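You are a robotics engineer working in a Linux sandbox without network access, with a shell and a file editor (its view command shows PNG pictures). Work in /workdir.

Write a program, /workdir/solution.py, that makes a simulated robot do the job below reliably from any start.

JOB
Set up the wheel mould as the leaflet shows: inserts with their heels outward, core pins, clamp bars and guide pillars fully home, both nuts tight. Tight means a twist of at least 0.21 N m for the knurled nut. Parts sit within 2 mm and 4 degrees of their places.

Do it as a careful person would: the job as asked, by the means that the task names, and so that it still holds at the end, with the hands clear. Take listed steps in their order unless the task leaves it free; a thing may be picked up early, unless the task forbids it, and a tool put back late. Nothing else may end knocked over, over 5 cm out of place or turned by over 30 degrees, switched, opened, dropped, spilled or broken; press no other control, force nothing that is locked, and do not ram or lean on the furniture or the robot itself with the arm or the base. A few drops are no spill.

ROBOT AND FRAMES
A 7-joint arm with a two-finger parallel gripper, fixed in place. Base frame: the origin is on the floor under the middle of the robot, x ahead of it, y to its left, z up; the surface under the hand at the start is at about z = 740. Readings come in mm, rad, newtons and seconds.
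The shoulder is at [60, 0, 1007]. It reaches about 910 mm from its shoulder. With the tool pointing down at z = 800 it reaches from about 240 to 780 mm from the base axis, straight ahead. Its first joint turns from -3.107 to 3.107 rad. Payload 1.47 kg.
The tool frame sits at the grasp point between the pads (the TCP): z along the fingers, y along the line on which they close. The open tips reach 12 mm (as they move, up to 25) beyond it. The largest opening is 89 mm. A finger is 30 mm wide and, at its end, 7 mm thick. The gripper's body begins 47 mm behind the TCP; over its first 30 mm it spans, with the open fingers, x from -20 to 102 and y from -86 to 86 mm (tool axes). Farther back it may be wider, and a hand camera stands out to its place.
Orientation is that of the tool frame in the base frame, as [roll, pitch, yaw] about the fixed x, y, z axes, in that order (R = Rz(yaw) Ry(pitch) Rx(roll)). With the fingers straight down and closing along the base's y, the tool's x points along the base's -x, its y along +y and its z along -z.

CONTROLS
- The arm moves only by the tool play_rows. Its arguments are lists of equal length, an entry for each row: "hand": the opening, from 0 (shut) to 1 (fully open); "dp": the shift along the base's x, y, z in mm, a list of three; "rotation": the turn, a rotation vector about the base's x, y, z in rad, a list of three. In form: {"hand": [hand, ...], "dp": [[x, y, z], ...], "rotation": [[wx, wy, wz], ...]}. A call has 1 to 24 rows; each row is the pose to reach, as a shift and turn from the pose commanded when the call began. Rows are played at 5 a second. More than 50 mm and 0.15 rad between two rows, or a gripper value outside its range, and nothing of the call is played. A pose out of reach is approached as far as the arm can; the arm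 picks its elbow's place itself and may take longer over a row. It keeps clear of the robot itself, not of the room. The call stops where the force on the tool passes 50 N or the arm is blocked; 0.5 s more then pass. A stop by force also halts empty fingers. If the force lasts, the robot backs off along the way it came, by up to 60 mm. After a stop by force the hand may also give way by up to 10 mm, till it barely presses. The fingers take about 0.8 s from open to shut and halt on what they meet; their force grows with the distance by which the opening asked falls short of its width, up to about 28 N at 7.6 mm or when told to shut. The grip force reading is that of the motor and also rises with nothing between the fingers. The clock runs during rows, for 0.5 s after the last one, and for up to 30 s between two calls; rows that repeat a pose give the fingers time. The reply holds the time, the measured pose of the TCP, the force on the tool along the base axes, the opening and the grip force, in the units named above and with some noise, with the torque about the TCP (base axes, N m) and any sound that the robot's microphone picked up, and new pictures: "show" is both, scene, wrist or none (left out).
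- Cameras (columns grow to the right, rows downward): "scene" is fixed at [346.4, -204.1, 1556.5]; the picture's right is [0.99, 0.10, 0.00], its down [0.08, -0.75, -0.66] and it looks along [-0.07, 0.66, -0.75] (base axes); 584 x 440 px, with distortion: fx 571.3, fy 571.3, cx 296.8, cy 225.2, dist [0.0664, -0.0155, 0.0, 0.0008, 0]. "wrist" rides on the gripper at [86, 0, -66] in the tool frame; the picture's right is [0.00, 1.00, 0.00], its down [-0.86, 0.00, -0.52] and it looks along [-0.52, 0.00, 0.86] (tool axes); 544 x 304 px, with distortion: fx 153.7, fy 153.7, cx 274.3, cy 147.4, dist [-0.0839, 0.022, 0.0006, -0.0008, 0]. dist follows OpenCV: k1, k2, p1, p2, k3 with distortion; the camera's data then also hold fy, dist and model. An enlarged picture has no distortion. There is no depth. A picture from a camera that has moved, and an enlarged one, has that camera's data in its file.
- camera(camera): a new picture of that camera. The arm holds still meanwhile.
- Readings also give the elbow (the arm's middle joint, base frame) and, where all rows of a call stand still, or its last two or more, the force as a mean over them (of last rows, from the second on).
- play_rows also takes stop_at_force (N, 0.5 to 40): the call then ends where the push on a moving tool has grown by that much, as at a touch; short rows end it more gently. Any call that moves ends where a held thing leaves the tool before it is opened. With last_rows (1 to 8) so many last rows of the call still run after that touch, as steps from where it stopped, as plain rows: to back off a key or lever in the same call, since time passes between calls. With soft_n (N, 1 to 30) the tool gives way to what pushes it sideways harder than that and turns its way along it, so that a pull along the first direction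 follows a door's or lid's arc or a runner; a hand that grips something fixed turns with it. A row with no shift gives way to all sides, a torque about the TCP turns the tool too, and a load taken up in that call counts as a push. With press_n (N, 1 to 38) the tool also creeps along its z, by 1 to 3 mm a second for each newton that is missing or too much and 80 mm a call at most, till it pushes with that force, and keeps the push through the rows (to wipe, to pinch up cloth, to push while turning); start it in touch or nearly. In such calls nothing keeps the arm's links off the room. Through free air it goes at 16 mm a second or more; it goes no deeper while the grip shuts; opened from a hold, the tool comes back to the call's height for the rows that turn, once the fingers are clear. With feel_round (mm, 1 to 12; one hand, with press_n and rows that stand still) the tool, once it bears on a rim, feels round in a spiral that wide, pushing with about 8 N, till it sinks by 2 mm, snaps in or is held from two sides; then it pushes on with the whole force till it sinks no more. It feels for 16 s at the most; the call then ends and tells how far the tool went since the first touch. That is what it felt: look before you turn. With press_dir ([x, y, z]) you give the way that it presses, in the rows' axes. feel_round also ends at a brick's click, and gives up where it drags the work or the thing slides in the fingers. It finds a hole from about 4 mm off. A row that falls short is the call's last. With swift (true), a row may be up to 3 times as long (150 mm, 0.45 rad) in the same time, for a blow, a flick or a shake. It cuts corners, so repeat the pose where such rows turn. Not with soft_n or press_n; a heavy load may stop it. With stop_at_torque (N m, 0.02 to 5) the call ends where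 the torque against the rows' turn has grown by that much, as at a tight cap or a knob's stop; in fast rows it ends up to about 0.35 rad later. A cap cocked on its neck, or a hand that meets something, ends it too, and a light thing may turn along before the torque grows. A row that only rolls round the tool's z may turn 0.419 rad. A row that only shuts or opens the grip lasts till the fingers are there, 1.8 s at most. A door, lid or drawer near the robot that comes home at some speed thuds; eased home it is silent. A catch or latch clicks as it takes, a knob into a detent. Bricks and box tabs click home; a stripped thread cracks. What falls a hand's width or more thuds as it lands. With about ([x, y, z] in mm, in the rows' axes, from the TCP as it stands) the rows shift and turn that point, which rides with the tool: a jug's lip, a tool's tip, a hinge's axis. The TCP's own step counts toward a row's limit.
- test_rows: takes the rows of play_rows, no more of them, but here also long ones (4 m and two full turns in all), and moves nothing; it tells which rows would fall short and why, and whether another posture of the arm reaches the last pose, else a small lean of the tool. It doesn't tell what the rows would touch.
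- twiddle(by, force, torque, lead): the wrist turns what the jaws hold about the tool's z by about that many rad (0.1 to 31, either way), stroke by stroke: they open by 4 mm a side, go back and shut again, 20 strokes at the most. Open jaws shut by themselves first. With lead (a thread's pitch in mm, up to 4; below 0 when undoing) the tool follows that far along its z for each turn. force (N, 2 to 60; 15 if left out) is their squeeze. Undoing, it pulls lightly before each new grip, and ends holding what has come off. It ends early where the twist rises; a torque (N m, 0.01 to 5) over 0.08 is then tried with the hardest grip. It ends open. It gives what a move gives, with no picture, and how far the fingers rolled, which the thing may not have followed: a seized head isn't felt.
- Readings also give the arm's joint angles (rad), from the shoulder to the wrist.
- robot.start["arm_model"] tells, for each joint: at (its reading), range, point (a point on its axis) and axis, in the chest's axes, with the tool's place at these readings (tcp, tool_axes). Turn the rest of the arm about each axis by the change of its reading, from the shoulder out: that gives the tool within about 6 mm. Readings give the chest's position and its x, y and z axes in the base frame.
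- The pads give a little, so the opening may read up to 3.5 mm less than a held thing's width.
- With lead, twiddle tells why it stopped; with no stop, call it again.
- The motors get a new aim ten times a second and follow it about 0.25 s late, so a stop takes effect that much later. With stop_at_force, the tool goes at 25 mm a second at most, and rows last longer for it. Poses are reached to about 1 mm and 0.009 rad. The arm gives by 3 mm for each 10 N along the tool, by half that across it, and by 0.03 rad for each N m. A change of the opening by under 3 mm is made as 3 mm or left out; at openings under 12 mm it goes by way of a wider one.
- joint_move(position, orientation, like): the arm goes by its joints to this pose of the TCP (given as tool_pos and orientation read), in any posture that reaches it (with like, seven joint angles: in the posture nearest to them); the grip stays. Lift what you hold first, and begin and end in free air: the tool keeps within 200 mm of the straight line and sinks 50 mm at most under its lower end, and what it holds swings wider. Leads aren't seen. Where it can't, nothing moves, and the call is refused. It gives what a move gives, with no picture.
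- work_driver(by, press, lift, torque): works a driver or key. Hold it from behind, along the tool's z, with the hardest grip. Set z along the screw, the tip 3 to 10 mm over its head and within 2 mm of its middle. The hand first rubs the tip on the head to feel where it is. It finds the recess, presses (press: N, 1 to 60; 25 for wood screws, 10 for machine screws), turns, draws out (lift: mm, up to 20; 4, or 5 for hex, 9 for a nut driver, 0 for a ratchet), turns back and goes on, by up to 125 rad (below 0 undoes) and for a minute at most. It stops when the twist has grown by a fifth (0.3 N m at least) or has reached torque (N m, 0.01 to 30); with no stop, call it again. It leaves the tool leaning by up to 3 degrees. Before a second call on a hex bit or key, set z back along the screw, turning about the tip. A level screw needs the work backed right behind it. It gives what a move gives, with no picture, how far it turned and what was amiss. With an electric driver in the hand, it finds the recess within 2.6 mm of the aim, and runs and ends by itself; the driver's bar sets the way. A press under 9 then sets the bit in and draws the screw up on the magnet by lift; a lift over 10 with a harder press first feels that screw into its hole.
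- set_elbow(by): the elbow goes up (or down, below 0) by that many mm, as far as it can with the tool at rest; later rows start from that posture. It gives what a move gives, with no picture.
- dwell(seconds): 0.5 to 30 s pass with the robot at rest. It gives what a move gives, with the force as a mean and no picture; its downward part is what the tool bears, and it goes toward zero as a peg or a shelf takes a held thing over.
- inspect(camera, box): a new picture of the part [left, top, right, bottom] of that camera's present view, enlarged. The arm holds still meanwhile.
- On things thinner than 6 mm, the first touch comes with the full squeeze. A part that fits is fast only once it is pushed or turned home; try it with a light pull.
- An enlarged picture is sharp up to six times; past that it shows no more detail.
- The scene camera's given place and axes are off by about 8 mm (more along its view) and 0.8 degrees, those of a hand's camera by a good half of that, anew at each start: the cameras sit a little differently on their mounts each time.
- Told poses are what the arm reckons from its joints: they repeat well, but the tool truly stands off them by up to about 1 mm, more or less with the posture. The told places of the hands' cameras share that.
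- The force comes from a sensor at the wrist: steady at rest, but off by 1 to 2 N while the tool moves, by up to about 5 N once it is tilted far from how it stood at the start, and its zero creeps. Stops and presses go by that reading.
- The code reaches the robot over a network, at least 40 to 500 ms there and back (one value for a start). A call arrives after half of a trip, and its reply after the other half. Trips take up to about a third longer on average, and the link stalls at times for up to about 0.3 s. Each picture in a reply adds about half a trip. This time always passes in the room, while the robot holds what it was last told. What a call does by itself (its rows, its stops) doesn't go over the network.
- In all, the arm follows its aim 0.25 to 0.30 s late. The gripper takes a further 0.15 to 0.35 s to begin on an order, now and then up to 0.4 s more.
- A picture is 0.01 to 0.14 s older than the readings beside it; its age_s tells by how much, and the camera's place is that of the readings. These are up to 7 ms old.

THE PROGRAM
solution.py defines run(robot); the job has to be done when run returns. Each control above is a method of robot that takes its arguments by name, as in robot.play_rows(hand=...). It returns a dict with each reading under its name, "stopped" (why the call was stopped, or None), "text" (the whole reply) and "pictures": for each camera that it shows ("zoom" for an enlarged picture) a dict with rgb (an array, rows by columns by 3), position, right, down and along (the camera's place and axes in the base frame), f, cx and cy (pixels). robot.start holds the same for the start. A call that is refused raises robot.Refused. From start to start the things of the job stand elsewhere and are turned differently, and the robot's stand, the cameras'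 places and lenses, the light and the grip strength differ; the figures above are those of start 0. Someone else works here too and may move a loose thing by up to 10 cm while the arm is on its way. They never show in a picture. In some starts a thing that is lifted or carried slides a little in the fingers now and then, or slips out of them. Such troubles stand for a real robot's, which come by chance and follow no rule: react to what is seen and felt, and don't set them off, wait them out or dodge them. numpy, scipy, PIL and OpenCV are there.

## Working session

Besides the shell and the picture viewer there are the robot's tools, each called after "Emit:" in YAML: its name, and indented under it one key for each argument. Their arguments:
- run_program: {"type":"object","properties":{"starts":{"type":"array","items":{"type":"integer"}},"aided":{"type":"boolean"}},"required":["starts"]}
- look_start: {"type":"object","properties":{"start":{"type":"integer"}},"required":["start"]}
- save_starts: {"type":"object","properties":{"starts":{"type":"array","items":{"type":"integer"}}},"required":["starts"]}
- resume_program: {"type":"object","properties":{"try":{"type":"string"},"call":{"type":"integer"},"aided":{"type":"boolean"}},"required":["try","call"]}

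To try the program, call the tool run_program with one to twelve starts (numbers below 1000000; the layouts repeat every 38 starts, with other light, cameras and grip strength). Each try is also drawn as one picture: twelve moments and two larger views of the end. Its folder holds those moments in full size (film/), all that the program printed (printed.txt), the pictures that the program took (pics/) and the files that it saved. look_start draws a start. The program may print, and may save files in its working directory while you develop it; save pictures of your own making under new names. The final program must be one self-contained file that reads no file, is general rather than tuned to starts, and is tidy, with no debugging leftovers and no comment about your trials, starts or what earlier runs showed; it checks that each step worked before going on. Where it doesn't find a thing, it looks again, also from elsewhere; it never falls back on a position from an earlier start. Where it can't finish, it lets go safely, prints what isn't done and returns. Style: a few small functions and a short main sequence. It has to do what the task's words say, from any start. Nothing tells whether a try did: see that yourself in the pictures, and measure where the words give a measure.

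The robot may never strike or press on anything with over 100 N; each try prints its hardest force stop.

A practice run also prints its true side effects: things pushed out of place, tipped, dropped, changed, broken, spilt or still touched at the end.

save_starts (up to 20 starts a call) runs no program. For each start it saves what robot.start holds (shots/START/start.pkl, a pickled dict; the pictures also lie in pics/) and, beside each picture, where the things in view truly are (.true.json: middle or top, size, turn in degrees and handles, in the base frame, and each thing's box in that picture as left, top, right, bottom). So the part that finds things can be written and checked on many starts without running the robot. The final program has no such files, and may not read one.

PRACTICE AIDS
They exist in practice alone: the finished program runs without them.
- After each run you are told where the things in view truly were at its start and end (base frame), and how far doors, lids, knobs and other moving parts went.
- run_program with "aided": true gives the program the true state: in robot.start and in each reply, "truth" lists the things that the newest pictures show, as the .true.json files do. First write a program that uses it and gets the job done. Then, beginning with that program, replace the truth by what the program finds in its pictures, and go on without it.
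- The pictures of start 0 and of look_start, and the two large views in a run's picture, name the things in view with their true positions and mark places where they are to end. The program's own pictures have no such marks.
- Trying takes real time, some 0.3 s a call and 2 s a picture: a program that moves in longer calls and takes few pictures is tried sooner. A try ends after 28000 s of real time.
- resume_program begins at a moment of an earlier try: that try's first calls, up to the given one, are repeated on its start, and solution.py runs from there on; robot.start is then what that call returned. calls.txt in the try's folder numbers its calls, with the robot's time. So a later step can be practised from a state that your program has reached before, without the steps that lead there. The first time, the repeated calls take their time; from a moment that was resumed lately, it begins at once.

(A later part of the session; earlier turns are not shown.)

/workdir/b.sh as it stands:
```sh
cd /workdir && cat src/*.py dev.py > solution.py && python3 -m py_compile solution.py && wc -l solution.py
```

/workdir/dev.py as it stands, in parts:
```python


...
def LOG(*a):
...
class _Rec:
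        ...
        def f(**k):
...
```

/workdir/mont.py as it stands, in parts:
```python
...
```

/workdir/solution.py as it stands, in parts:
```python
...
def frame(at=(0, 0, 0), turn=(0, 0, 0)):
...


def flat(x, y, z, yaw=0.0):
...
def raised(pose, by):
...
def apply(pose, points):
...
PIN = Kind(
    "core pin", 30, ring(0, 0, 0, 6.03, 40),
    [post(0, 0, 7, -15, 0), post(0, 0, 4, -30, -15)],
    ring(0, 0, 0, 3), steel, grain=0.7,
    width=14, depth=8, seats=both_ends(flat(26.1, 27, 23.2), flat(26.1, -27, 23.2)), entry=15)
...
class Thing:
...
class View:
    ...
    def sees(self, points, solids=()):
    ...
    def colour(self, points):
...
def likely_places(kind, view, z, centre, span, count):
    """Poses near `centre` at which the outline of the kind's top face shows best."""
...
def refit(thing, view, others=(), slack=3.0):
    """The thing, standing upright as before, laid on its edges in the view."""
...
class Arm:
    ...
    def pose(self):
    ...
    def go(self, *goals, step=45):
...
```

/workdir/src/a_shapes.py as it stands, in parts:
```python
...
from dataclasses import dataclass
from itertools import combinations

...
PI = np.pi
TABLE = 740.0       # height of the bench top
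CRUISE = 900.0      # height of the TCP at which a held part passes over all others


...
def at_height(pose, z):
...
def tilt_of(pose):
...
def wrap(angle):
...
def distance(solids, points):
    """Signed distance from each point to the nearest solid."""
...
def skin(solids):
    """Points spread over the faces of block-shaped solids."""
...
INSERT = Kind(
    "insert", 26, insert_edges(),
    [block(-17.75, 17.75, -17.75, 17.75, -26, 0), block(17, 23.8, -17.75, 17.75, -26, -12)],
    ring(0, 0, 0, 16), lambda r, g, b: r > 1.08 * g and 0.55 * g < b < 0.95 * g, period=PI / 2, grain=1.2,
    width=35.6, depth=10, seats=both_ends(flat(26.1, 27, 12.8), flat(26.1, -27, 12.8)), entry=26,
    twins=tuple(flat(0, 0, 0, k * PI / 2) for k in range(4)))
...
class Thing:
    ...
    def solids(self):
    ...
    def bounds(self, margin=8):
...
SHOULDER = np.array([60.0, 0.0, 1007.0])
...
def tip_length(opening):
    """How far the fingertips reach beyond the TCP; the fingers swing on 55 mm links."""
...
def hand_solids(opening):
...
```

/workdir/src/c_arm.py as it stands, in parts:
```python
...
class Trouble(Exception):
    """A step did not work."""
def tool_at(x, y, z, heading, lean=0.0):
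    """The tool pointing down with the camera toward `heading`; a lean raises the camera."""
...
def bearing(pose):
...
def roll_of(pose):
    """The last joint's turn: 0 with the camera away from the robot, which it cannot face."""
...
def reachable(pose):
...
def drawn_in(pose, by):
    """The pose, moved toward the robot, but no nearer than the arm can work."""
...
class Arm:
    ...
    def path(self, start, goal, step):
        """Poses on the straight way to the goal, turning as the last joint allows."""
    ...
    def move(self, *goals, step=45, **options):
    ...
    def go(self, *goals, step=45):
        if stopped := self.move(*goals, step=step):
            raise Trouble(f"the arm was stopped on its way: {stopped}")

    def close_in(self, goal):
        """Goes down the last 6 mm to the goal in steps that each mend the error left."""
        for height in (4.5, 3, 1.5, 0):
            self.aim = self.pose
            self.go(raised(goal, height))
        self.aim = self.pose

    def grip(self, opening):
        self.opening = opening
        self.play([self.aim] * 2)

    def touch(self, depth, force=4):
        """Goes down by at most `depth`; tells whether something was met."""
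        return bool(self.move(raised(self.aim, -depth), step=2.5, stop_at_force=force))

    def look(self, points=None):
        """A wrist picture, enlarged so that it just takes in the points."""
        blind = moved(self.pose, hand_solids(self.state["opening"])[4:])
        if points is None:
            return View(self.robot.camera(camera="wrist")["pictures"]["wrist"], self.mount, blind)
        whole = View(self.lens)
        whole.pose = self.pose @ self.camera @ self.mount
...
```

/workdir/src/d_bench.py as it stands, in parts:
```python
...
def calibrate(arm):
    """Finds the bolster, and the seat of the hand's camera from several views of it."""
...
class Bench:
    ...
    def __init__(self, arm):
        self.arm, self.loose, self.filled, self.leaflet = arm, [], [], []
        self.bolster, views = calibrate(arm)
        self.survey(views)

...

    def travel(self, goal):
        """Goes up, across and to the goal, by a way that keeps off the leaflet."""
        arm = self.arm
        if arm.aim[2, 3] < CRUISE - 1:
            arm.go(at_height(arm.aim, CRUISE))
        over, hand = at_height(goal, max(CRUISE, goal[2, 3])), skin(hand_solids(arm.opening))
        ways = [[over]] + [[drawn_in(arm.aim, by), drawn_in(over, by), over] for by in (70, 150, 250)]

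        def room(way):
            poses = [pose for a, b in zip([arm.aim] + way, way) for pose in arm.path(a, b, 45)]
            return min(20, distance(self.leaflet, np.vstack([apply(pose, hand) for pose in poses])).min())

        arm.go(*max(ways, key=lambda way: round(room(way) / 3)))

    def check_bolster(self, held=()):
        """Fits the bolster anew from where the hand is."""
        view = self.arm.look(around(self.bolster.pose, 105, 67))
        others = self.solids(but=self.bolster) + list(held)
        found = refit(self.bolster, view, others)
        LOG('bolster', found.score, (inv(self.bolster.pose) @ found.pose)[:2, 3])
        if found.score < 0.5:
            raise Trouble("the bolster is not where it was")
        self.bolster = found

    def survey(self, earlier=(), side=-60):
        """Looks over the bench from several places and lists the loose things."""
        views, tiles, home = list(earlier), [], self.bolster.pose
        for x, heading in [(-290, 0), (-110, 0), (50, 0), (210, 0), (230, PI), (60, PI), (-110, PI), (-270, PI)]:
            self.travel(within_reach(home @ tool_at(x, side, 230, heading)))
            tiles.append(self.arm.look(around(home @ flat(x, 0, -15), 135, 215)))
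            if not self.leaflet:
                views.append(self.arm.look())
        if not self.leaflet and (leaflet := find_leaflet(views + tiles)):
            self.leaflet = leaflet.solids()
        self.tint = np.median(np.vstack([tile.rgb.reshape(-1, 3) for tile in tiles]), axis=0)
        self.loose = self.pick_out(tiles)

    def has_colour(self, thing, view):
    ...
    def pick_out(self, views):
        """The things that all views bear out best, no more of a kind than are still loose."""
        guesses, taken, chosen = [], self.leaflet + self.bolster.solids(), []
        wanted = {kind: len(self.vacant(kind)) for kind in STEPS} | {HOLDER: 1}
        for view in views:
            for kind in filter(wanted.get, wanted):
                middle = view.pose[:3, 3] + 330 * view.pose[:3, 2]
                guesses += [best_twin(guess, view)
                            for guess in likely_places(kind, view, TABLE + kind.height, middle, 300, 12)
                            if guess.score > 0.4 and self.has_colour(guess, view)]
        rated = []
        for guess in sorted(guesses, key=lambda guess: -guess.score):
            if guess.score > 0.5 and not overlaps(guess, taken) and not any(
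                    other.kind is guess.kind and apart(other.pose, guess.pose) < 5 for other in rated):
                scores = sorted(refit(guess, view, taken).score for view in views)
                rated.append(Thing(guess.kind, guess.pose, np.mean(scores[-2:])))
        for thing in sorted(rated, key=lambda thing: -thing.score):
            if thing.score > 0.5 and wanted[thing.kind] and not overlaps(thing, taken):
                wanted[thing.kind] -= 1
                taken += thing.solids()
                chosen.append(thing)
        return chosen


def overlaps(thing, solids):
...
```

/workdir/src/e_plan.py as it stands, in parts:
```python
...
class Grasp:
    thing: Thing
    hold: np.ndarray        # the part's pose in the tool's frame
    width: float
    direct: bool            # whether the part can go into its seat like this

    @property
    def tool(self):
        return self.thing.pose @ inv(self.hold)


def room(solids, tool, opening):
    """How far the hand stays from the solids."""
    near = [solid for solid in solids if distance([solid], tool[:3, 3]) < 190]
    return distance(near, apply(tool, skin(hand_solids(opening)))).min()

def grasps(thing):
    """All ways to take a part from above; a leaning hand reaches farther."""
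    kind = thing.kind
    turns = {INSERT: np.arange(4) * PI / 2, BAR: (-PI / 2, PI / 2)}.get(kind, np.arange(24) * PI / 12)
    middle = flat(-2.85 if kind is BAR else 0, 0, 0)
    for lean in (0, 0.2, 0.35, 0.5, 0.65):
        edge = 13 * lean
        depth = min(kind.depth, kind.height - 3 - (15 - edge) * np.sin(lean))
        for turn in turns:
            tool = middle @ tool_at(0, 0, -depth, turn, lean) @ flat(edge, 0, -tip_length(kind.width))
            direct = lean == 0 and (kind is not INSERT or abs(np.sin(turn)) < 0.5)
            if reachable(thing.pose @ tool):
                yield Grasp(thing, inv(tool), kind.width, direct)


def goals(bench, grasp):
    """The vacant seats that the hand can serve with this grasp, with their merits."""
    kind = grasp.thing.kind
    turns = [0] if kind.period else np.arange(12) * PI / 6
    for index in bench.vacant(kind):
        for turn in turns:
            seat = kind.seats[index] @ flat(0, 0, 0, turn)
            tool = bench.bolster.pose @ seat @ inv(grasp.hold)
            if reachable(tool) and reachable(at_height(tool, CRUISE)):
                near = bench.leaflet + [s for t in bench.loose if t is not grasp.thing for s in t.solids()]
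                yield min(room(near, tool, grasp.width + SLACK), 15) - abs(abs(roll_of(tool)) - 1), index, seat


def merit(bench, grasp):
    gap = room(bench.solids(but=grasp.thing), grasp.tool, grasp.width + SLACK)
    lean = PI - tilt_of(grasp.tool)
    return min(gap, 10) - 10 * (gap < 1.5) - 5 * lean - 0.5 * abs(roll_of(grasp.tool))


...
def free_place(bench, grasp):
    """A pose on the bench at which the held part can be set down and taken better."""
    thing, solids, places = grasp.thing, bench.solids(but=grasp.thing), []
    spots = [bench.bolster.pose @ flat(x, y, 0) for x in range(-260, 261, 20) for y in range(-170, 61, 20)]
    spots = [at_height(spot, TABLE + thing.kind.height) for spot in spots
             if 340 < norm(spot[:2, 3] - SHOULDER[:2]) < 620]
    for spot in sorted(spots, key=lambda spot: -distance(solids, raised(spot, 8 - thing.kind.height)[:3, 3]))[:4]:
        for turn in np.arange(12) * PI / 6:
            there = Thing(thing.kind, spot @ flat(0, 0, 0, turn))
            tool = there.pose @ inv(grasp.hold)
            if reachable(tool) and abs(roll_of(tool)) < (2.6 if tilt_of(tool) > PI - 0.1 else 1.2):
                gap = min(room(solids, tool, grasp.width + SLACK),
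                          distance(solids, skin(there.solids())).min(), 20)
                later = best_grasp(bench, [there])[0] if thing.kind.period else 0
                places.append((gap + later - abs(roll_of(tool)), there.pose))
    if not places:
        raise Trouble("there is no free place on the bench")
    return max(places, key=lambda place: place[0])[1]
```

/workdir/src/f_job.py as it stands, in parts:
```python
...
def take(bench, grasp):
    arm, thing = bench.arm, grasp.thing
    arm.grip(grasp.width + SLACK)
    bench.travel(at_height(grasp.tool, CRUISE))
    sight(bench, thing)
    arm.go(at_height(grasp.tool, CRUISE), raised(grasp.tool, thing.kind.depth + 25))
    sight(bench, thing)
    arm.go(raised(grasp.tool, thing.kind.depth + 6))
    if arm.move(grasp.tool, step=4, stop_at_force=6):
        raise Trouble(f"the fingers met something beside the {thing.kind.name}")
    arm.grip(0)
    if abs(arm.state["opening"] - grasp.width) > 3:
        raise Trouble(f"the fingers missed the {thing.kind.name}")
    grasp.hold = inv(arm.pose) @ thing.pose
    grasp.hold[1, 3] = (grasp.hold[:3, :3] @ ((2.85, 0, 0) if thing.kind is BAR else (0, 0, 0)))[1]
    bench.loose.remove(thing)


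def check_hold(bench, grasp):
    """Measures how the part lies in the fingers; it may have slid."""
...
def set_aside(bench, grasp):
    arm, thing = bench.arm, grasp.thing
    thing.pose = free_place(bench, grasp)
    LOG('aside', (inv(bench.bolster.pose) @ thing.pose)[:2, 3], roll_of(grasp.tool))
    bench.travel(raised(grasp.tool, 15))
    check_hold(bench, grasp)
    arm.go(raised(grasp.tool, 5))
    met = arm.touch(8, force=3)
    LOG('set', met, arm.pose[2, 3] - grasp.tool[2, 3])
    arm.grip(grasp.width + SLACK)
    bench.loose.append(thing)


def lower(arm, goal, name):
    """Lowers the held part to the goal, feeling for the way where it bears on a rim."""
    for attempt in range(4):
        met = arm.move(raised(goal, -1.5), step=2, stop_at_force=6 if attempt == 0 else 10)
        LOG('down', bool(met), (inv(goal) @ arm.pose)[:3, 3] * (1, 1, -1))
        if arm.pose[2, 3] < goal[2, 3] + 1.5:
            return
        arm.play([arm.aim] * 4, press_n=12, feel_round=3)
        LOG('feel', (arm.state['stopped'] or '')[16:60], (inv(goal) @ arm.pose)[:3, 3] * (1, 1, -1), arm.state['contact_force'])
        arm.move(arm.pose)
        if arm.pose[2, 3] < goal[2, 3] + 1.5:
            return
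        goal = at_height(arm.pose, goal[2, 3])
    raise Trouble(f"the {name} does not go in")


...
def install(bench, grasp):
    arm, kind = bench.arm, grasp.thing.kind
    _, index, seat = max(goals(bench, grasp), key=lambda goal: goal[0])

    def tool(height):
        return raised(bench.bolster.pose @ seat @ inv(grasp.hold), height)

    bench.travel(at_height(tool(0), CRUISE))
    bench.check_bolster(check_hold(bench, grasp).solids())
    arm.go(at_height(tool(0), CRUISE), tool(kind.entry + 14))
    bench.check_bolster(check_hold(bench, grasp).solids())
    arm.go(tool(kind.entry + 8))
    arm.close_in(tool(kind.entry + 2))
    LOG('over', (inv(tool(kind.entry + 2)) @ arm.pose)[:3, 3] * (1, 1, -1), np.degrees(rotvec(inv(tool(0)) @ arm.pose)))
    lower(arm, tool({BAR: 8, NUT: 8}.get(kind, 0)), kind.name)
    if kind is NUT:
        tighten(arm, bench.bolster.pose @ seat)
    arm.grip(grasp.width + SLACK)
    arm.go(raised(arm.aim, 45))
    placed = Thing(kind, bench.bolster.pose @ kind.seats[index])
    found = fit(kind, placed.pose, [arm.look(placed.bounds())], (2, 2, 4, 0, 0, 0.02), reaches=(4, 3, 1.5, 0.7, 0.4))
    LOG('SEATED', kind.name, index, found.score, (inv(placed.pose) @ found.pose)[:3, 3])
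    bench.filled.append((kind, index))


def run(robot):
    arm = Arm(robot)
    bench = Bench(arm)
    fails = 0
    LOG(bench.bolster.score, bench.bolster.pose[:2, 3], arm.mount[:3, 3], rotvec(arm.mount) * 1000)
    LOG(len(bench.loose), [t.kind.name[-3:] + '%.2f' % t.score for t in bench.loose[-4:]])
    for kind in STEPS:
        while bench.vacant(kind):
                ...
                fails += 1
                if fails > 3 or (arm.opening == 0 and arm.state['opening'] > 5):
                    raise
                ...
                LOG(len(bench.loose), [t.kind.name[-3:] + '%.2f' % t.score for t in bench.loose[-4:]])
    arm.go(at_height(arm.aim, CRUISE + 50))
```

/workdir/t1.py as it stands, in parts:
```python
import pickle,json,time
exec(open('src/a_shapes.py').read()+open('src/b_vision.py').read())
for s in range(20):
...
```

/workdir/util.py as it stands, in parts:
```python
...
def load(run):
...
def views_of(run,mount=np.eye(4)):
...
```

```bash
cd /workdir && cat > c.py <<'EOF'
from util import *
L=load(sys.argv[1])
for i in range(int(sys.argv[2]),int(sys.argv[3])+1):
    n,k,o=L[i]
    if 'tool_pos' in o: print(i,n[:4],len(k.get('dp',[])),np.array(k.get('dp',[0])[-1]).round(1),o['tool_pos'],'F',o['contact_force'],o['opening'],np.array(o['joint angles']),o['elbow'][2],(o['stopped'] or '')[:70],[x for x in o if x not in L[3][2] and x not in('mean force','stopped')])
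EOF
python3 c.py 011_start0 283 299; python3 - <<'EOF'
from util import *
L=load('011_start0'); print(L[293][2]['text']); print([(j['range']) for j in L[0][2]['arm_model']['joints']] if 'joints' in L[0][2]['arm_model'] else L[0][2]['arm_model'])
EOF
echo; python3 c.py 011_start1 119 128; grep -B4 -A6 TROUBLE runs/011_start1/log.txt;  grep -B6 -A8 TROUBLE runs/011_start2/log.txt | cut -c1-130; grep -B3 -A3 TROUBLE runs/011_start8/log.txt; head -2 runs/011_start8/log.txt; grep -h -B2 "set True" runs/011_start*/log.txt | grep -v aside
```

```text
283 play 2 [0. 0. 0.] [229.4, 279.5, 770.1] F [0.7, 0.9, 0.5] 25.5 [ 2.49 -1.02 -1.59  2.64 -1.3   1.08  1.16] 1160.0  []
284 play 6 [  0.    0.  129.8] [229.3, 279.0, 900.2] F [0.5, 0.4, -2.4] 25.5 [ 2.33 -1.07 -1.13  2.56 -0.94  1.38  1.04] 1168.1  []
285 play 8 [ 47.  177.8  -0.1] [276.7, 457.3, 900.2] F [0.5, 0.7, -2.4] 25.5 [ 3.06 -0.91 -1.6   1.94 -0.95  1.32  0.98] 1186.0  []
288 play 1 [ 0.2 -0.5 -0.1] [276.6, 457.4, 900.0] F [0.3, 0.1, -2.3] 25.5 [ 3.06 -0.91 -1.6   1.94 -0.95  1.32  0.98] 1186.0  []
289 play 4 [  0.1  -0.3 -61.7] [278.9, 456.7, 890.2] F [0.6, 0.7, -2.3] 25.5 [ 3.06 -0.92 -1.62  1.95 -0.96  1.3   0.98] 1183.0  ['out of reach, approached as far as the arm can']
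292 play 4 [ -2.4   0.1 -58.6] [279.2, 456.5, 880.9] F [0.2, 0.7, -2.4] 25.5 [ 3.06 -0.97 -1.61  1.95 -1.01  1.32  1.01] 1171.0  ['out of reach, approached as far as the arm can']
293 play 4 [ -2.7   0.3 -50.8] [280.2, 455.6, 872.2] F [0.3, 0.0, -2.5] 25.5 [ 3.06 -1.   -1.61  1.97 -1.06  1.32  1.03] 1163.1  ['out of reach, approached as far as the arm can']
294 play 4 [ -3.7   1.2 -43.6] [280.7, 456.1, 867.9] F [0.5, 0.5, -2.4] 25.5 [ 3.06 -1.03 -1.61  1.97 -1.08  1.33  1.04] 1156.0  ['out of reach, approached as far as the arm can']
295 play 4 [ -4.2   0.7 -40.8] [280.9, 455.4, 861.1] F [0.5, 0.6, -2.3] 25.5 [ 3.06 -1.03 -1.62  1.98 -1.09  1.32  1.05] 1154.8  ['out of reach, approached as far as the arm can']
296 play 4 [ -4.4   1.4 -35.5] [281.0, 455.5, 857.5] F [0.6, 0.6, -2.2] 25.5 [ 3.06 -1.08 -1.6   1.97 -1.13  1.35  1.07] 1143.9  ['out of reach, approached as far as the arm can']
297 play 24 [ -3.3   0.9 -38.9] [283.1, 455.2, 848.7] F [0.4, 0.6, -2.1] 25.5 [ 3.06 -1.09 -1.62  1.98 -1.15  1.34  1.07] 1141.1  ['out of reach, approached as far as the arm can']
298 play 13 [ -6.6   1.6 -44.6] [283.2, 455.4, 843.2] F [0.6, 0.7, -2.2] 25.5 [ 3.07 -1.14 -1.61  1.98 -1.19  1.36  1.09] 1127.8  ['out of reach, approached as far as the arm can']
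299 play 4 [0. 0. 0.] [284.5, 454.5, 831.7] F [0.2, 0.5, -2.1] 25.5 [ 3.06 -1.15 -1.63  1.99 -1.21  1.34  1.1 ] 1124.0  ['out of reach, approached as far as the arm can']
time: 497.4
tool_pos: [280.2, 455.6, 872.2]
orientation: [-3.138, -0.009, 0.78]
contact_force: [0.3, 0.0, -2.5]
torque: [-0.03, 0.04, -0.01]
opening: 25.5
finger_force: 27.9
joint angles: [3.058, -1.004, -1.611, 1.967, -1.056, 1.323, 1.03]
elbow: [311.9, 32.0, 1163.1]
out of reach, approached as far as the arm can: row 1 (row 1: joint 1 at its end (1 is at the shoulder); short by 17.0 mm and 0.0 rad)
joints allow a turn about the tool's z of: [1.92, -4.014]
chest position: [-0.1, -0.1, 1007.1]
chest axes: [[1.0, 0.0, 0.0], [0.0, 1.0, 0.0], [0.0, 0.0, 1.0]]
{'at': [1.65806, -0.30962, 0.00733, 2.07171, 0.00244, 1.38038, -1.47794], 'range': [[-3.05433, 3.05433], [-2.02458, 2.05949], [-3.05433, 3.05433], [-0.05236, 3.15905], [-3.05433, 3.05433], [-1.65806, 3.10669], [-3.05433, 3.05433]], 'point': [[60.0, 0.0, 0.0], [60.0, 0.0, 0.0], [67.8, -89.0, 279.1], [63.0, -39.2, 295.1], [30.0, 310.2, 306.0], [30.0, 310.2, 306.0], [22.9, 385.8, 209.0]], 'axis': [[0.0, 0.0, 1.0], [-0.9962, -0.0872, 0.0], [0.0266, -0.3036, 0.9524], [-0.9956, -0.0941, -0.0022], [-0.092, 0.9774, -0.1901], [-0.9956, -0.0936, 0.0002], [-0.0002, -0.001, -1.0]], 'slides': [False, False, False, False, False, False, False], 'tcp': [22.8, 385.7, 59.2], 'tool_axes': [[-1.0, -0.0009, 0.0002], [-0.0009, 1.0, -0.001], [-0.0002, -0.001, -1.0]]}

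119 play 2 [0. 0. 0.] [390.7, 453.6, 837.3] F [-0.3, 0.3, 0.2] 42.8 [ 1.14  0.46 -0.22  1.84  0.14  0.86 -1.51] 1248.0  []
120 play 4 [ 0.   0.  62.3] [390.9, 453.9, 900.1] F [-0.6, 0.2, 0.4] 42.8 [ 1.18  0.37 -0.27  1.77  0.12  1.01 -1.5 ] 1262.0  []
121 play 15 [-93.1  76.9  -0. ] [297.9, 530.9, 900.0] F [-0.3, 0.4, 0.9] 42.8 [ 1.49  0.46 -0.41  1.66  0.2   1.06 -0.01] 1247.9  []
123 play 1 [ 0.8 -1.   0. ] [298.1, 529.9, 900.2] F [-0.1, 0.4, 0.8] 42.8 [ 1.49  0.46 -0.41  1.67  0.2   1.06 -0.01] 1247.9  []
124 play 5 [  0.2  -0.  -85.4] [298.9, 530.0, 814.6] F [-0.3, 0.2, 0.5] 42.8 [ 1.45  0.58 -0.35  1.74  0.25  0.87 -0.04] 1226.1  []
126 play 3 [ -0.5  -0.6 -19. ] [298.4, 529.3, 795.6] F [0.0, 0.4, 0.5] 42.8 [ 1.44  0.61 -0.34  1.75  0.27  0.83 -0.04] 1220.0  []
127 play 8 [ -0.1   0.  -16. ] [298.2, 528.9, 779.7] F [-0.1, 0.7, 0.5] 42.8 [ 1.46  0.64 -0.36  1.76  0.3   0.8  -0.07] 1213.2  []
128 play 2 [0. 0. 0.] [298.1, 529.4, 779.7] F [-0.7, 0.7, 0.6] 0.0 [ 1.46  0.64 -0.36  1.75  0.3   0.8  -0.06] 1211.9  []
[118] SEATED insert 3 0.93 [ 0.11 -0.38 -0.07]
[118] GRASP insert 17.22 True [297.73 530.69] -0.13 0.0 9.29
[122] sight 0.87 [ 0.87 -0.91]
[125] sight 0.9 [-0.36 -0.47]
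[128] TROUBLE the fingers missed the insert 0.0
[147] 12 ['lar0.85', 'pin0.82', 'lar0.82', 'nut0.81']
[147] GRASP insert 17.81 True [208.48 562.51] -0.38 0.0 64.36
[150] sight 0.97 [ 0.78 -0.74]
[153] sight 0.94 [-0.31 -0.75]
[159] hand insert 0.93 [-1.2  -0.34  0.41] [0.2  0.29 0.13] 36.0
[160] bolster 0.67 [-0.64  0.68]
[134] SEATED insert 0 0.96 [-0.33  0.25  0.91]
[134] GRASP insert 7.15 False [324.78 730.84] -0.7 0.5 34.21
[138] sight 0.96 [0.22 0.45]
[141] sight 0.85 [-0.24 -0.05]
[144] aside [-140. -170.] -0.12
[145] STOP play_rows stopped in row 4: the held thing left the tool; the commanded pose is now the measured one
[145] TROUBLE the arm was stopped on its way: stopped in row 4: the held thing left the tool; the commanded pose is now the measur
[164] 12 ['nut0.85', 'lar0.84', 'bar0.82', 'nut0.82']
[164] GRASP insert 7.16 False [323.43 731.25] -0.68 0.5 34.41
[167] sight 0.96 [0.3  0.74]
[170] sight 0.94 [-0.49 -0.24]
[173] aside [-140. -170.] -0.12
[176] hand insert 0.93 [ 0.35  0.35 -0.51] [-0.49  0.77 -0.12] 36.0
[178] set True 0.92
[179] GRASP insert 17.27 True [134.38 502.32] 1.45 0.0 11.41
[239] over [-0.18 -0.55 -0.39] [-0.    0.46  0.02]
[240] down False [ 0.12 -0.26  0.81]
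[243] SEATED core pin 1 1.0 [ 0.05 -0.18  0.6 ]
[243] TROUBLE no core pin is to be seen 20.9
[262] 8 ['nut0.84', 'nut0.80', 'lar0.73', 'pin0.51']
[262] GRASP core pin 10.39 True [199.28 521.03] 0.78 0.0 2.78
[265] sight 0.0 [0. 0.]
[265] TROUBLE the core pin is not where it was 20.9
[285] 8 ['bar0.86', 'pin0.83', 'nut0.80', 'lar0.68']
[285] GRASP core pin 17.96 True [342.41 332.27] -0.08 0.0 28.14
[288] sight 1.0 [0.06 0.08]
[38] 0.89 [387.97 488.37] [-0.78  0.02 -2.44] [-1.15 -6.59 -0.73]
[38] 14 ['bar0.88', 'nut0.87', 'lar0.85', 'nut0.82']
[105] hand insert 0.95 [-0.43 -0.41  0.07] [-0.14  0.18  0.14] 36.0
[107] set True -0.17
--
[388] hand knurled nut 0.87 [ 1.93 -0.13 -2.03] [0.03 0.24 0.02] 26.8
[390] set True 2.78
--
[104] hand insert 0.95 [-1.12  0.24  2.71] [-0.97  0.77 -0.65] 36.0
[106] set True 0.47
--
[176] hand insert 0.93 [ 0.35  0.35 -0.51] [-0.49  0.77 -0.12] 36.0
[178] set True 0.92
--
[300] hand core pin 0.95 [-0.2   0.5  -0.36] [0.5  0.13 0.1 ] 14.1
[302] set True 2.31
--
[133] hand insert 0.99 [ 0.56  0.65 -0.29] [ 0.5  -0.22  0.63] 36.0
[135] set True 4.67
--
[357] hand knurled nut 0.94 [-0.04 -0.23  0.45] [-0.61 -0.46 -0.12] 28.0
[359] set True -0.54
--
[131] hand insert 0.86 [ 0.1  -0.35 -0.03] [ 0.05  0.17 -0.41] 36.1
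[133] set True -0.03
```

```bash
cd /workdir && python3 c.py 011_start4 132 137 | cut -c1-100; python3 c.py 011_start2 299 304| cut -c1-100;  python3 c.py 011_start2 143 146| cut -c1-100; python3 - <<'EOF'
from util import *
mt=frame([-0.78,0.02,-2.44],np.array([-1.15,-6.59,-0.73])/1000)
V=[v for v in views_of('011_start8',mt) if v.n=='inspect']
for lo,hi in((14,38),(244,262)):
    tiles=[v for v in V if lo<v.call<=hi]; tint=np.median(np.vstack([t.rgb.reshape(-1,3) for t in tiles]),axis=0)
    for v in tiles:
        p=Thing(PIN,flat(343,332,770))
        if v.sees(p.pose[None,:3,3])[0]:
            g=likely_places(PIN,v,770,(343,332),12,1); f=refit(p,v); c=v.colour(apply(f.pose,PIN.patch[:,:3]))/tint
            print(v.call,[round(x.score,2) for x in g],f.score,c[1],c/c[1])
for r in sorted(glob.glob('runs/011_*')):
    L=load(r[5:]); J=np.array([o['joint angles'] for n,k,o in L if 'joint angles' in o]); print(r,J.min(0),J.max(0),min(o['elbow'][2] for n,k,o in L if 'elbow' in o))
EOF
cat > exp2.py <<'EOF'
def run(robot):
    st=robot.start
    if 'wrist' not in st.get('pictures',{}): st['pictures']=robot.camera(camera='wrist')['pictures']
    arm=Arm(robot); arm.opening=0
    def j(w): LOG(w,arm.state['tool_pos'],np.array(arm.state['joint angles']),arm.state['elbow'],arm.state['time'],arm.state['opening'])
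    j('start')
    for _ in range(2): arm.state=robot.set_elbow(by=200); j('elbow')
    arm.go(raised(arm.aim,-60)); j('down'); arm.go(raised(arm.aim,60)); j('up')
    a=arm.aim; arm.go(flat(-47,-177,0)@a); j('in'); arm.state=robot.set_elbow(by=200); j('elbow'); arm.go(raised(arm.aim,-90)); j('down'); arm.go(raised(arm.aim,90)); j('up')
    arm.state=robot.set_elbow(by=200); j('elbow'); arm.go(a); j('back')
EOF
cat src/[a-c]*.py exp2.py dev.py > solution.py
```

```text
132 play 14 [ -80.4 -380.     0. ] [160.0, 395.9, 899.9] F [0.0, -0.1, -2.4] 36.0 [ 1.98 -0.43 -0.87
134 play 6 [  -0.7   -0.1 -115.1] [159.1, 396.4, 784.9] F [0.1, -0.1, -2.4] 36.0 [ 2.95 -0.49 -1.84 
135 play 7 [ 0.  0. -8.] [159.4, 395.9, 784.5] F [-0.1, 0.1, -2.3] 36.0 [ 2.94 -0.51 -1.83  2.63 -2.
136 play 2 [0. 0. 0.] [159.3, 396.0, 784.5] F [0.0, 0.4, -0.1] 42.8 [ 2.94 -0.51 -1.83  2.63 -2.41  
137 play 2 [0. 0. 0.] [159.3, 396.0, 784.5] F [0.2, 0.1, 0.1] 42.8 [ 2.94 -0.51 -1.83  2.63 -2.41  0
299 play 17 [-510.3   81.    -0.2] [134.1, 498.8, 899.4] F [-0.3, 0.4, 0.3] 14.1 [ 2.77  0.38 -1.4  
301 play 6 [  -0.5    0.6 -108.3] [133.8, 499.2, 791.2] F [-0.3, 0.7, 0.3] 13.5 [ 2.16  0.41 -0.7   
302 play 7 [ 0.  0. -8.] [134.2, 499.8, 788.8] F [0.0, 0.3, 1.0] 13.5 [ 2.15  0.41 -0.69  2.26  0.56
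303 play 2 [0. 0. 0.] [133.2, 499.4, 788.9] F [-0.1, 0.3, 0.5] 20.7 [ 2.16  0.41 -0.69  2.27  0.56  
304 play 2 [0. 0. 0.] [133.2, 499.3, 788.8] F [-0.1, 0.3, 0.3] 20.7 [ 2.16  0.41 -0.69  2.27  0.56  
143 play 8 [ -0.   -0.2 -15.9] [320.1, 729.0, 781.7] F [0.3, -0.1, 3.5] 42.9 [ 1.73  1.3  -0.87  1. 
144 play 2 [0. 0. 0.] [319.7, 729.2, 782.1] F [-0.4, 0.0, 4.6] 36.0 [ 1.74  1.29 -0.87  1.01  0.62  
145 play 6 [  0.    0.  118.3] [319.9, 728.7, 890.0] F [-0.2, 0.3, 0.1] 0.0 [ 1.74  1.13 -0.91  0.98
146 play 3 [ 0.  0. 10.] [320.1, 728.3, 899.7] F [-0.6, -0.1, 0.0] 0.0 [ 1.74  1.12 -0.91  0.97  0.5
21 [np.float32(0.5)] 0.825 0.8648053219443873 [0.98 1.   1.12]
24 [np.float32(0.48)] 0.8181818181818182 1.024137396561472 [0.98 1.   1.1 ]
31 [np.float32(0.5)] 0.825 0.7628712905080695 [0.98 1.   1.11]
251 [np.float32(0.56)] 0.875 0.8461058411417128 [0.97 1.   1.12]
253 [np.float32(0.37)] 0.7777777777777778 0.9481382732149921 [0.98 1.   1.11]
258 [np.float32(0.55)] 0.775 0.7205514062809039 [0.97 1.   1.11]
runs/011_start0 [ 1.25 -1.26 -2.07  1.02 -1.3   0.56 -2.29] [3.07 1.06 0.01 2.77 0.77 1.52 2.67] 1093.9
runs/011_start1 [-2.53 -0.4  -1.12  1.08 -2.4  -0.04 -2.77] [1.93 0.94 2.83 3.   0.69 1.33 3.08] 1140.9
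runs/011_start2 [ 0.36 -0.05 -1.4   0.57 -0.74 -0.2  -2.71] [2.77 1.3  0.88 2.52 0.95 1.53 3.04] 1054.0
runs/011_start4 [ 0.28 -0.51 -2.12  0.69 -2.42  0.11 -2.68] [2.95 1.28 0.92 2.76 0.82 1.48 3.08] 1047.9
runs/011_start5 [ 0.13 -0.64 -0.77  1.01 -0.33  0.1  -2.89] [1.55 0.97 0.86 2.94 0.38 1.32 3.06] 1130.0
runs/011_start8 [ 0.41 -0.33 -1.18  0.68 -0.72  0.16 -2.69] [2.13 1.19 0.87 2.54 0.76 1.53 3.06] 1070.0
```

Emit:
resume_program:
  try: "011_start0"
  call: 285

```text
start 0: the program ran to its end; ended at 509 s after 11 calls; force stops 0; side effects: md bar1 is still touched; picture: runs/012_start0/film.png
truly, at the start (base frame, mm): cavity insert middle [216.0, 623.0, 753.0], turned -172.0 degrees; core pin middle [397.0, 193.0, 755.0], turned 119.0 degrees; cavity insert middle [179.0, 508.0, 753.0], turned 107.0 degrees; core pin middle [368.0, 271.0, 755.0], turned -170.0 degrees; cavity insert middle [135.0, 669.0, 753.0], turned -144.0 degrees; core pin middle [462.0, 200.0, 755.0], turned -81.0 degrees; cavity insert middle [59.0, 424.0, 753.0], turned 33.0 degrees; core pin middle [322.0, 164.0, 755.0], turned -140.0 degrees; clamp bar middle [125.0, 385.0, 746.0], turned 141.0 degrees; guide pillar middle [117.0, 471.0, 775.0], turned -82.0 degrees; clamp bar middle [231.0, 280.0, 746.0], turned 133.0 degrees; guide pillar middle [13.0, 466.0, 775.0], turned -10.0 degrees; knurled nut middle [283.0, 213.0, 747.0], turned 117.0 degrees; knurled nut middle [583.0, 284.0, 747.0], turned 136.0 degrees; mould bolster middle [323.0, 423.0, 767.0], turned -45.0 degrees; red tape gun middle [-125.0, 702.0, 769.0], turned -25.0 degrees
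truly, at the end (base frame, mm): cavity insert middle [357.0, 416.0, 767.0], turned -45.0 degrees; core pin middle [355.0, 418.0, 775.0], turned -165.0 degrees; cavity insert middle [316.0, 457.0, 767.0], turned 135.0 degrees; core pin middle [318.0, 455.0, 775.0], turned -95.0 degrees; cavity insert middle [319.0, 378.0, 767.0], turned -45.0 degrees; core pin middle [280.0, 416.0, 775.0], turned -95.0 degrees; cavity insert middle [278.0, 418.0, 767.0], turned 135.0 degrees; core pin middle [317.0, 380.0, 775.0], turned -65.0 degrees; clamp bar middle [125.0, 385.0, 746.0], turned 141.0 degrees; guide pillar middle [117.0, 471.0, 775.0], turned -82.0 degrees; clamp bar middle [280.0, 458.0, 926.0], turned 135.0 degrees; guide pillar middle [13.0, 466.0, 775.0], turned -10.0 degrees; knurled nut middle [283.0, 213.0, 747.0], turned 117.0 degrees; knurled nut middle [583.0, 284.0, 747.0], turned 136.0 degrees; mould bolster middle [323.0, 423.0, 767.0], turned -45.0 degrees; mould leaflet middle [545.0, 587.0, 873.0], turned -59.0 degrees
real 7 calls 12
```

```bash
cd /workdir && cat runs/012_start0/log.txt | cut -c1-200
```

```text
[1] start [276.7, 457.2, 900.1] [ 3.06 -0.91 -1.6   1.94 -0.95  1.32  0.98] [294.9, 33.0, 1186.0] 491.6 25.5
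[2] elbow [276.6, 457.3, 899.9] [ 3.06 -0.91 -1.6   1.94 -0.95  1.32  0.98] [294.9, 33.0, 1186.0] 493.2 25.5
[3] elbow [276.6, 457.3, 899.9] [ 3.06 -0.91 -1.6   1.94 -0.95  1.32  0.98] [294.9, 33.0, 1186.0] 494.3 25.5
[4] down [278.4, 456.7, 890.3] [ 3.06 -0.92 -1.62  1.95 -0.96  1.3   0.98] [297.0, 34.1, 1184.1] 495.3 25.5
[5] up [278.4, 457.2, 950.3] [ 3.04 -0.85 -1.53  1.86 -0.86  1.41  0.93] [282.9, 29.9, 1202.0] 497.0 25.5
[6] in [231.5, 280.1, 950.5] [ 2.33 -1.07 -1.    2.46 -0.84  1.49  0.99] [260.1, -144.9, 1173.0] 499.4 25.5
[7] elbow [231.0, 280.6, 950.6] [ 1.37 -0.5  -0.32  2.54 -0.17  1.08  0.39] [57.0, -96.9, 1288.0] 501.4 25.5
[8] down [231.4, 279.7, 860.8] [ 1.35 -0.34 -0.34  2.69 -0.16  0.76  0.36] [67.1, -51.9, 1300.0] 503.2 25.5
[9] up [231.7, 280.0, 950.4] [ 1.36 -0.5  -0.31  2.54 -0.16  1.08  0.38] [55.9, -96.8, 1288.0] 505.1 25.5
[10] elbow [231.7, 280.0, 950.3] [ 1.36 -0.5  -0.31  2.54 -0.16  1.08  0.38] [55.9, -96.8, 1288.0] 506.2 25.5
[11] back [278.5, 457.5, 949.7] [ 1.39  0.14 -0.28  1.93  0.04  1.07  0.31] [91.0, 86.8, 1289.9] 508.7 25.5
```

```bash
cd /workdir && python3 - <<'EOF'
s=open('src/a_shapes.py').read()
s=s.replace("CRUISE = 900.0      # height of the TCP at which a held part passes over all others\n","CLEAR = 824.0       # height at which a thing passes over all parts\nLOOKOUT = 900.0     # height of the TCP for a look at a part and its neighbours\n")
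open('src/a_shapes.py','w').write(s)

s=open('src/c_arm.py').read()
s=s.replace('''        if stopped := self.move(*goals, step=step):
            raise Trouble(f"the arm was stopped on its way: {stopped}")
''','''        if stopped := self.move(*goals, step=step):
            raise Trouble(f"the arm was {stopped.split(';')[0]}")
        if norm(self.pose[:3, 3] - goals[-1][:3, 3]) > 4:
            raise Trouble("the arm fell short of its aim")

    def swivel(self):
        return abs(wrap(self.state["joint angles"][0] - bearing(self.pose)))

    def raise_elbow(self):
        """Keeps the elbow up, and so the shoulder's joints away from their ends."""
        if self.swivel() > 0.6:
            self.state = self.robot.set_elbow(by=200)
            LOG('elbow', self.swivel())
        if self.swivel() > 1.1:
            here = self.aim
            clear = at_height(drawn_in(here, norm(here[:2, 3] - SHOULDER[:2]) - 370), TABLE + 250)
            self.move(at_height(here, clear[2, 3]), clear)
            like = [bearing(clear), -0.3, 0, 2.1, 0, 1.2, -roll_of(clear)]
            self.state = self.robot.joint_move(
                position=self.state["tool_pos"], orientation=self.state["orientation"], like=like)
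            LOG('joint_move', self.swivel(), np.array(self.state['joint angles']))
            self.aim = self.pose
            self.go(at_height(here, clear[2, 3]), here)
''')
open('src/c_arm.py','w').write(s)

s=open('src/d_bench.py').read()
a=s.index('    def travel'); b=s.index('    def check_bolster')
s=s[:a]+'''    def travel(self, goal, hang=25):
        """Goes up, across and to the goal, off the leaflet; the load hangs so far below the TCP."""
        arm = self.arm
        if arm.aim[2, 3] < CLEAR + hang - 1:
            arm.go(at_height(arm.aim, CLEAR + hang))
        arm.raise_elbow()
        over, hand = at_height(goal, max(CLEAR + hang, goal[2, 3])), skin(hand_solids(arm.opening))
        ways = [[over]] + [[drawn_in(arm.aim, by), drawn_in(over, by), over] for by in (70, 150, 250)]

        def gap(way):
            poses = [pose for a, b in zip([arm.aim] + way, way) for pose in arm.path(a, b, 45)]
            return min(20, distance(self.leaflet, np.vstack([apply(pose, hand) for pose in poses])).min())

        arm.go(*max(ways, key=lambda way: gap(way) // 4))
        arm.raise_elbow()
        if over[2, 3] > goal[2, 3] + 0.1:
            arm.go(goal)

'''+s[b:]
s=s.replace('''    def survey(self, earlier=(), side=-60):''','''    def survey(self, earlier=()):''')
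s=s.replace('''        views, tiles, home = list(earlier), [], self.bolster.pose
''','''        views, tiles, (side, height) = list(earlier), [], next(self.stands)
        home = self.bolster.pose
''').replace("tool_at(x, side, 230, heading)","tool_at(x, side, height, heading)")
s=s.replace('''        self.bolster, views = calibrate(arm)
''','''        self.stands = cycle([(-60, 230), (-110, 200), (0, 210)])
        self.bolster, views = calibrate(arm)
''')
s=s.replace("middle, 300, 12)","middle, 300, 40)").replace("guess.score > 0.4 and self.has_colour(guess, view)]","guess.score > 0.35 and not overlaps(guess, taken) and self.has_colour(guess, view)]")
s=s.replace("if thing.score > 0.5 and wanted","if thing.score > 0.6 and wanted")
s=s.replace('''        guesses, taken, chosen = [], self.leaflet + self.bolster.solids(), []''','''        guesses, taken, chosen = [], self.leaflet + self.bolster.solids(), []''')
open('src/d_bench.py','w').write(s)
s=open('src/a_shapes.py').read()
s=s.replace("import combinations","import combinations, cycle")
open('src/a_shapes.py','w').write(s)

s=open('src/e_plan.py').read()
s=s.replace('''        return self.thing.pose @ inv(self.hold)
''','''        return self.thing.pose @ inv(self.hold)

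    @property
    def hang(self):
        """How far the part reaches below the TCP."""
        return self.tool[2, 3] - self.thing.bounds(0)[:, 2].min()
''')
a=s.index("    for lean in (0, 0.2"); b=s.index("def goals")
s=s[:a]+'''    for lean, turn in product((0, 0.2, 0.35, 0.5, 0.65), turns):
        over_heel, edge = kind is INSERT and abs(np.sin(turn)) > 0.5, 13 * lean
        depth = min(kind.depth + 8 * lean, (10.5 if over_heel else kind.height - 3) - (15 - edge) * np.sin(lean))
        tool = middle @ tool_at(0, 0, -depth, turn, lean) @ flat(edge, 0, -tip_length(kind.width))
        if reachable(thing.pose @ tool):
            yield Grasp(thing, inv(tool), kind.width, lean == 0 and not over_heel, 5 * lean + 2 * over_heel)


'''+s[b:]
s=s.replace("    direct: bool            # whether the part can go into its seat like this\n","    direct: bool            # whether the part can go into its seat like this\n    cost: float             # how much less secure it is than the plain grasp\n")
s=s.replace("    lean = PI - tilt_of(grasp.tool)\n","").replace("- 5 * lean - 0.5","- grasp.cost - 0.5")
s=s.replace("reachable(at_height(tool, CRUISE))","reachable(at_height(tool, LOOKOUT))").replace("range(-260, 261, 20)","range(-220, 221, 20)")
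open('src/e_plan.py','w').write(s)
s=open('src/a_shapes.py').read()
s=s.replace("import combinations, cycle","import combinations, cycle, product")
open('src/a_shapes.py','w').write(s)

s=open('src/f_job.py').read()
s=s.replace("bench.travel(at_height(grasp.tool, CRUISE))\n    sight","bench.travel(at_height(grasp.tool, LOOKOUT))\n    sight").replace("arm.go(at_height(grasp.tool, CRUISE), raised","arm.go(at_height(grasp.tool, LOOKOUT), raised")
s=s.replace("bench.travel(raised(grasp.tool, 15))","bench.travel(raised(grasp.tool, 12), grasp.hang)").replace("arm.touch(8, force=3)","arm.touch(9, force=6)")
s=s.replace('''    bench.travel(at_height(tool(0), CRUISE))
    bench.check_bolster(check_hold(bench, grasp).solids())
    arm.go(at_height(tool(0), CRUISE), tool(kind.entry + 14))
    bench.check_bolster(check_hold(bench, grasp).solids())
    arm.go(tool(kind.entry + 8))
''','''    bench.travel(at_height(tool(0), CLEAR + grasp.hang), grasp.hang)
    bench.check_bolster(check_hold(bench, grasp).solids())
    arm.go(at_height(tool(0), arm.aim[2, 3]), tool(kind.entry + 10))
    bench.check_bolster(check_hold(bench, grasp).solids())
''')
s=s.replace("at_height(arm.aim, CRUISE + 50)","at_height(arm.aim, LOOKOUT + 50)").replace("at_height(arm.aim, CRUISE)","at_height(arm.aim, LOOKOUT)").replace("fails > 3","fails > 4")
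s=s.replace('''        if arm.pose[2, 3] < goal[2, 3] + 1.5:
            return
        arm.play''','''        if arm.pose[2, 3] < goal[2, 3] + 2:
            return
        arm.play''')
open('src/f_job.py','w').write(s)
EOF
grep -n CRUISE src/*; sh b.sh
```

```text
1013 solution.py
```

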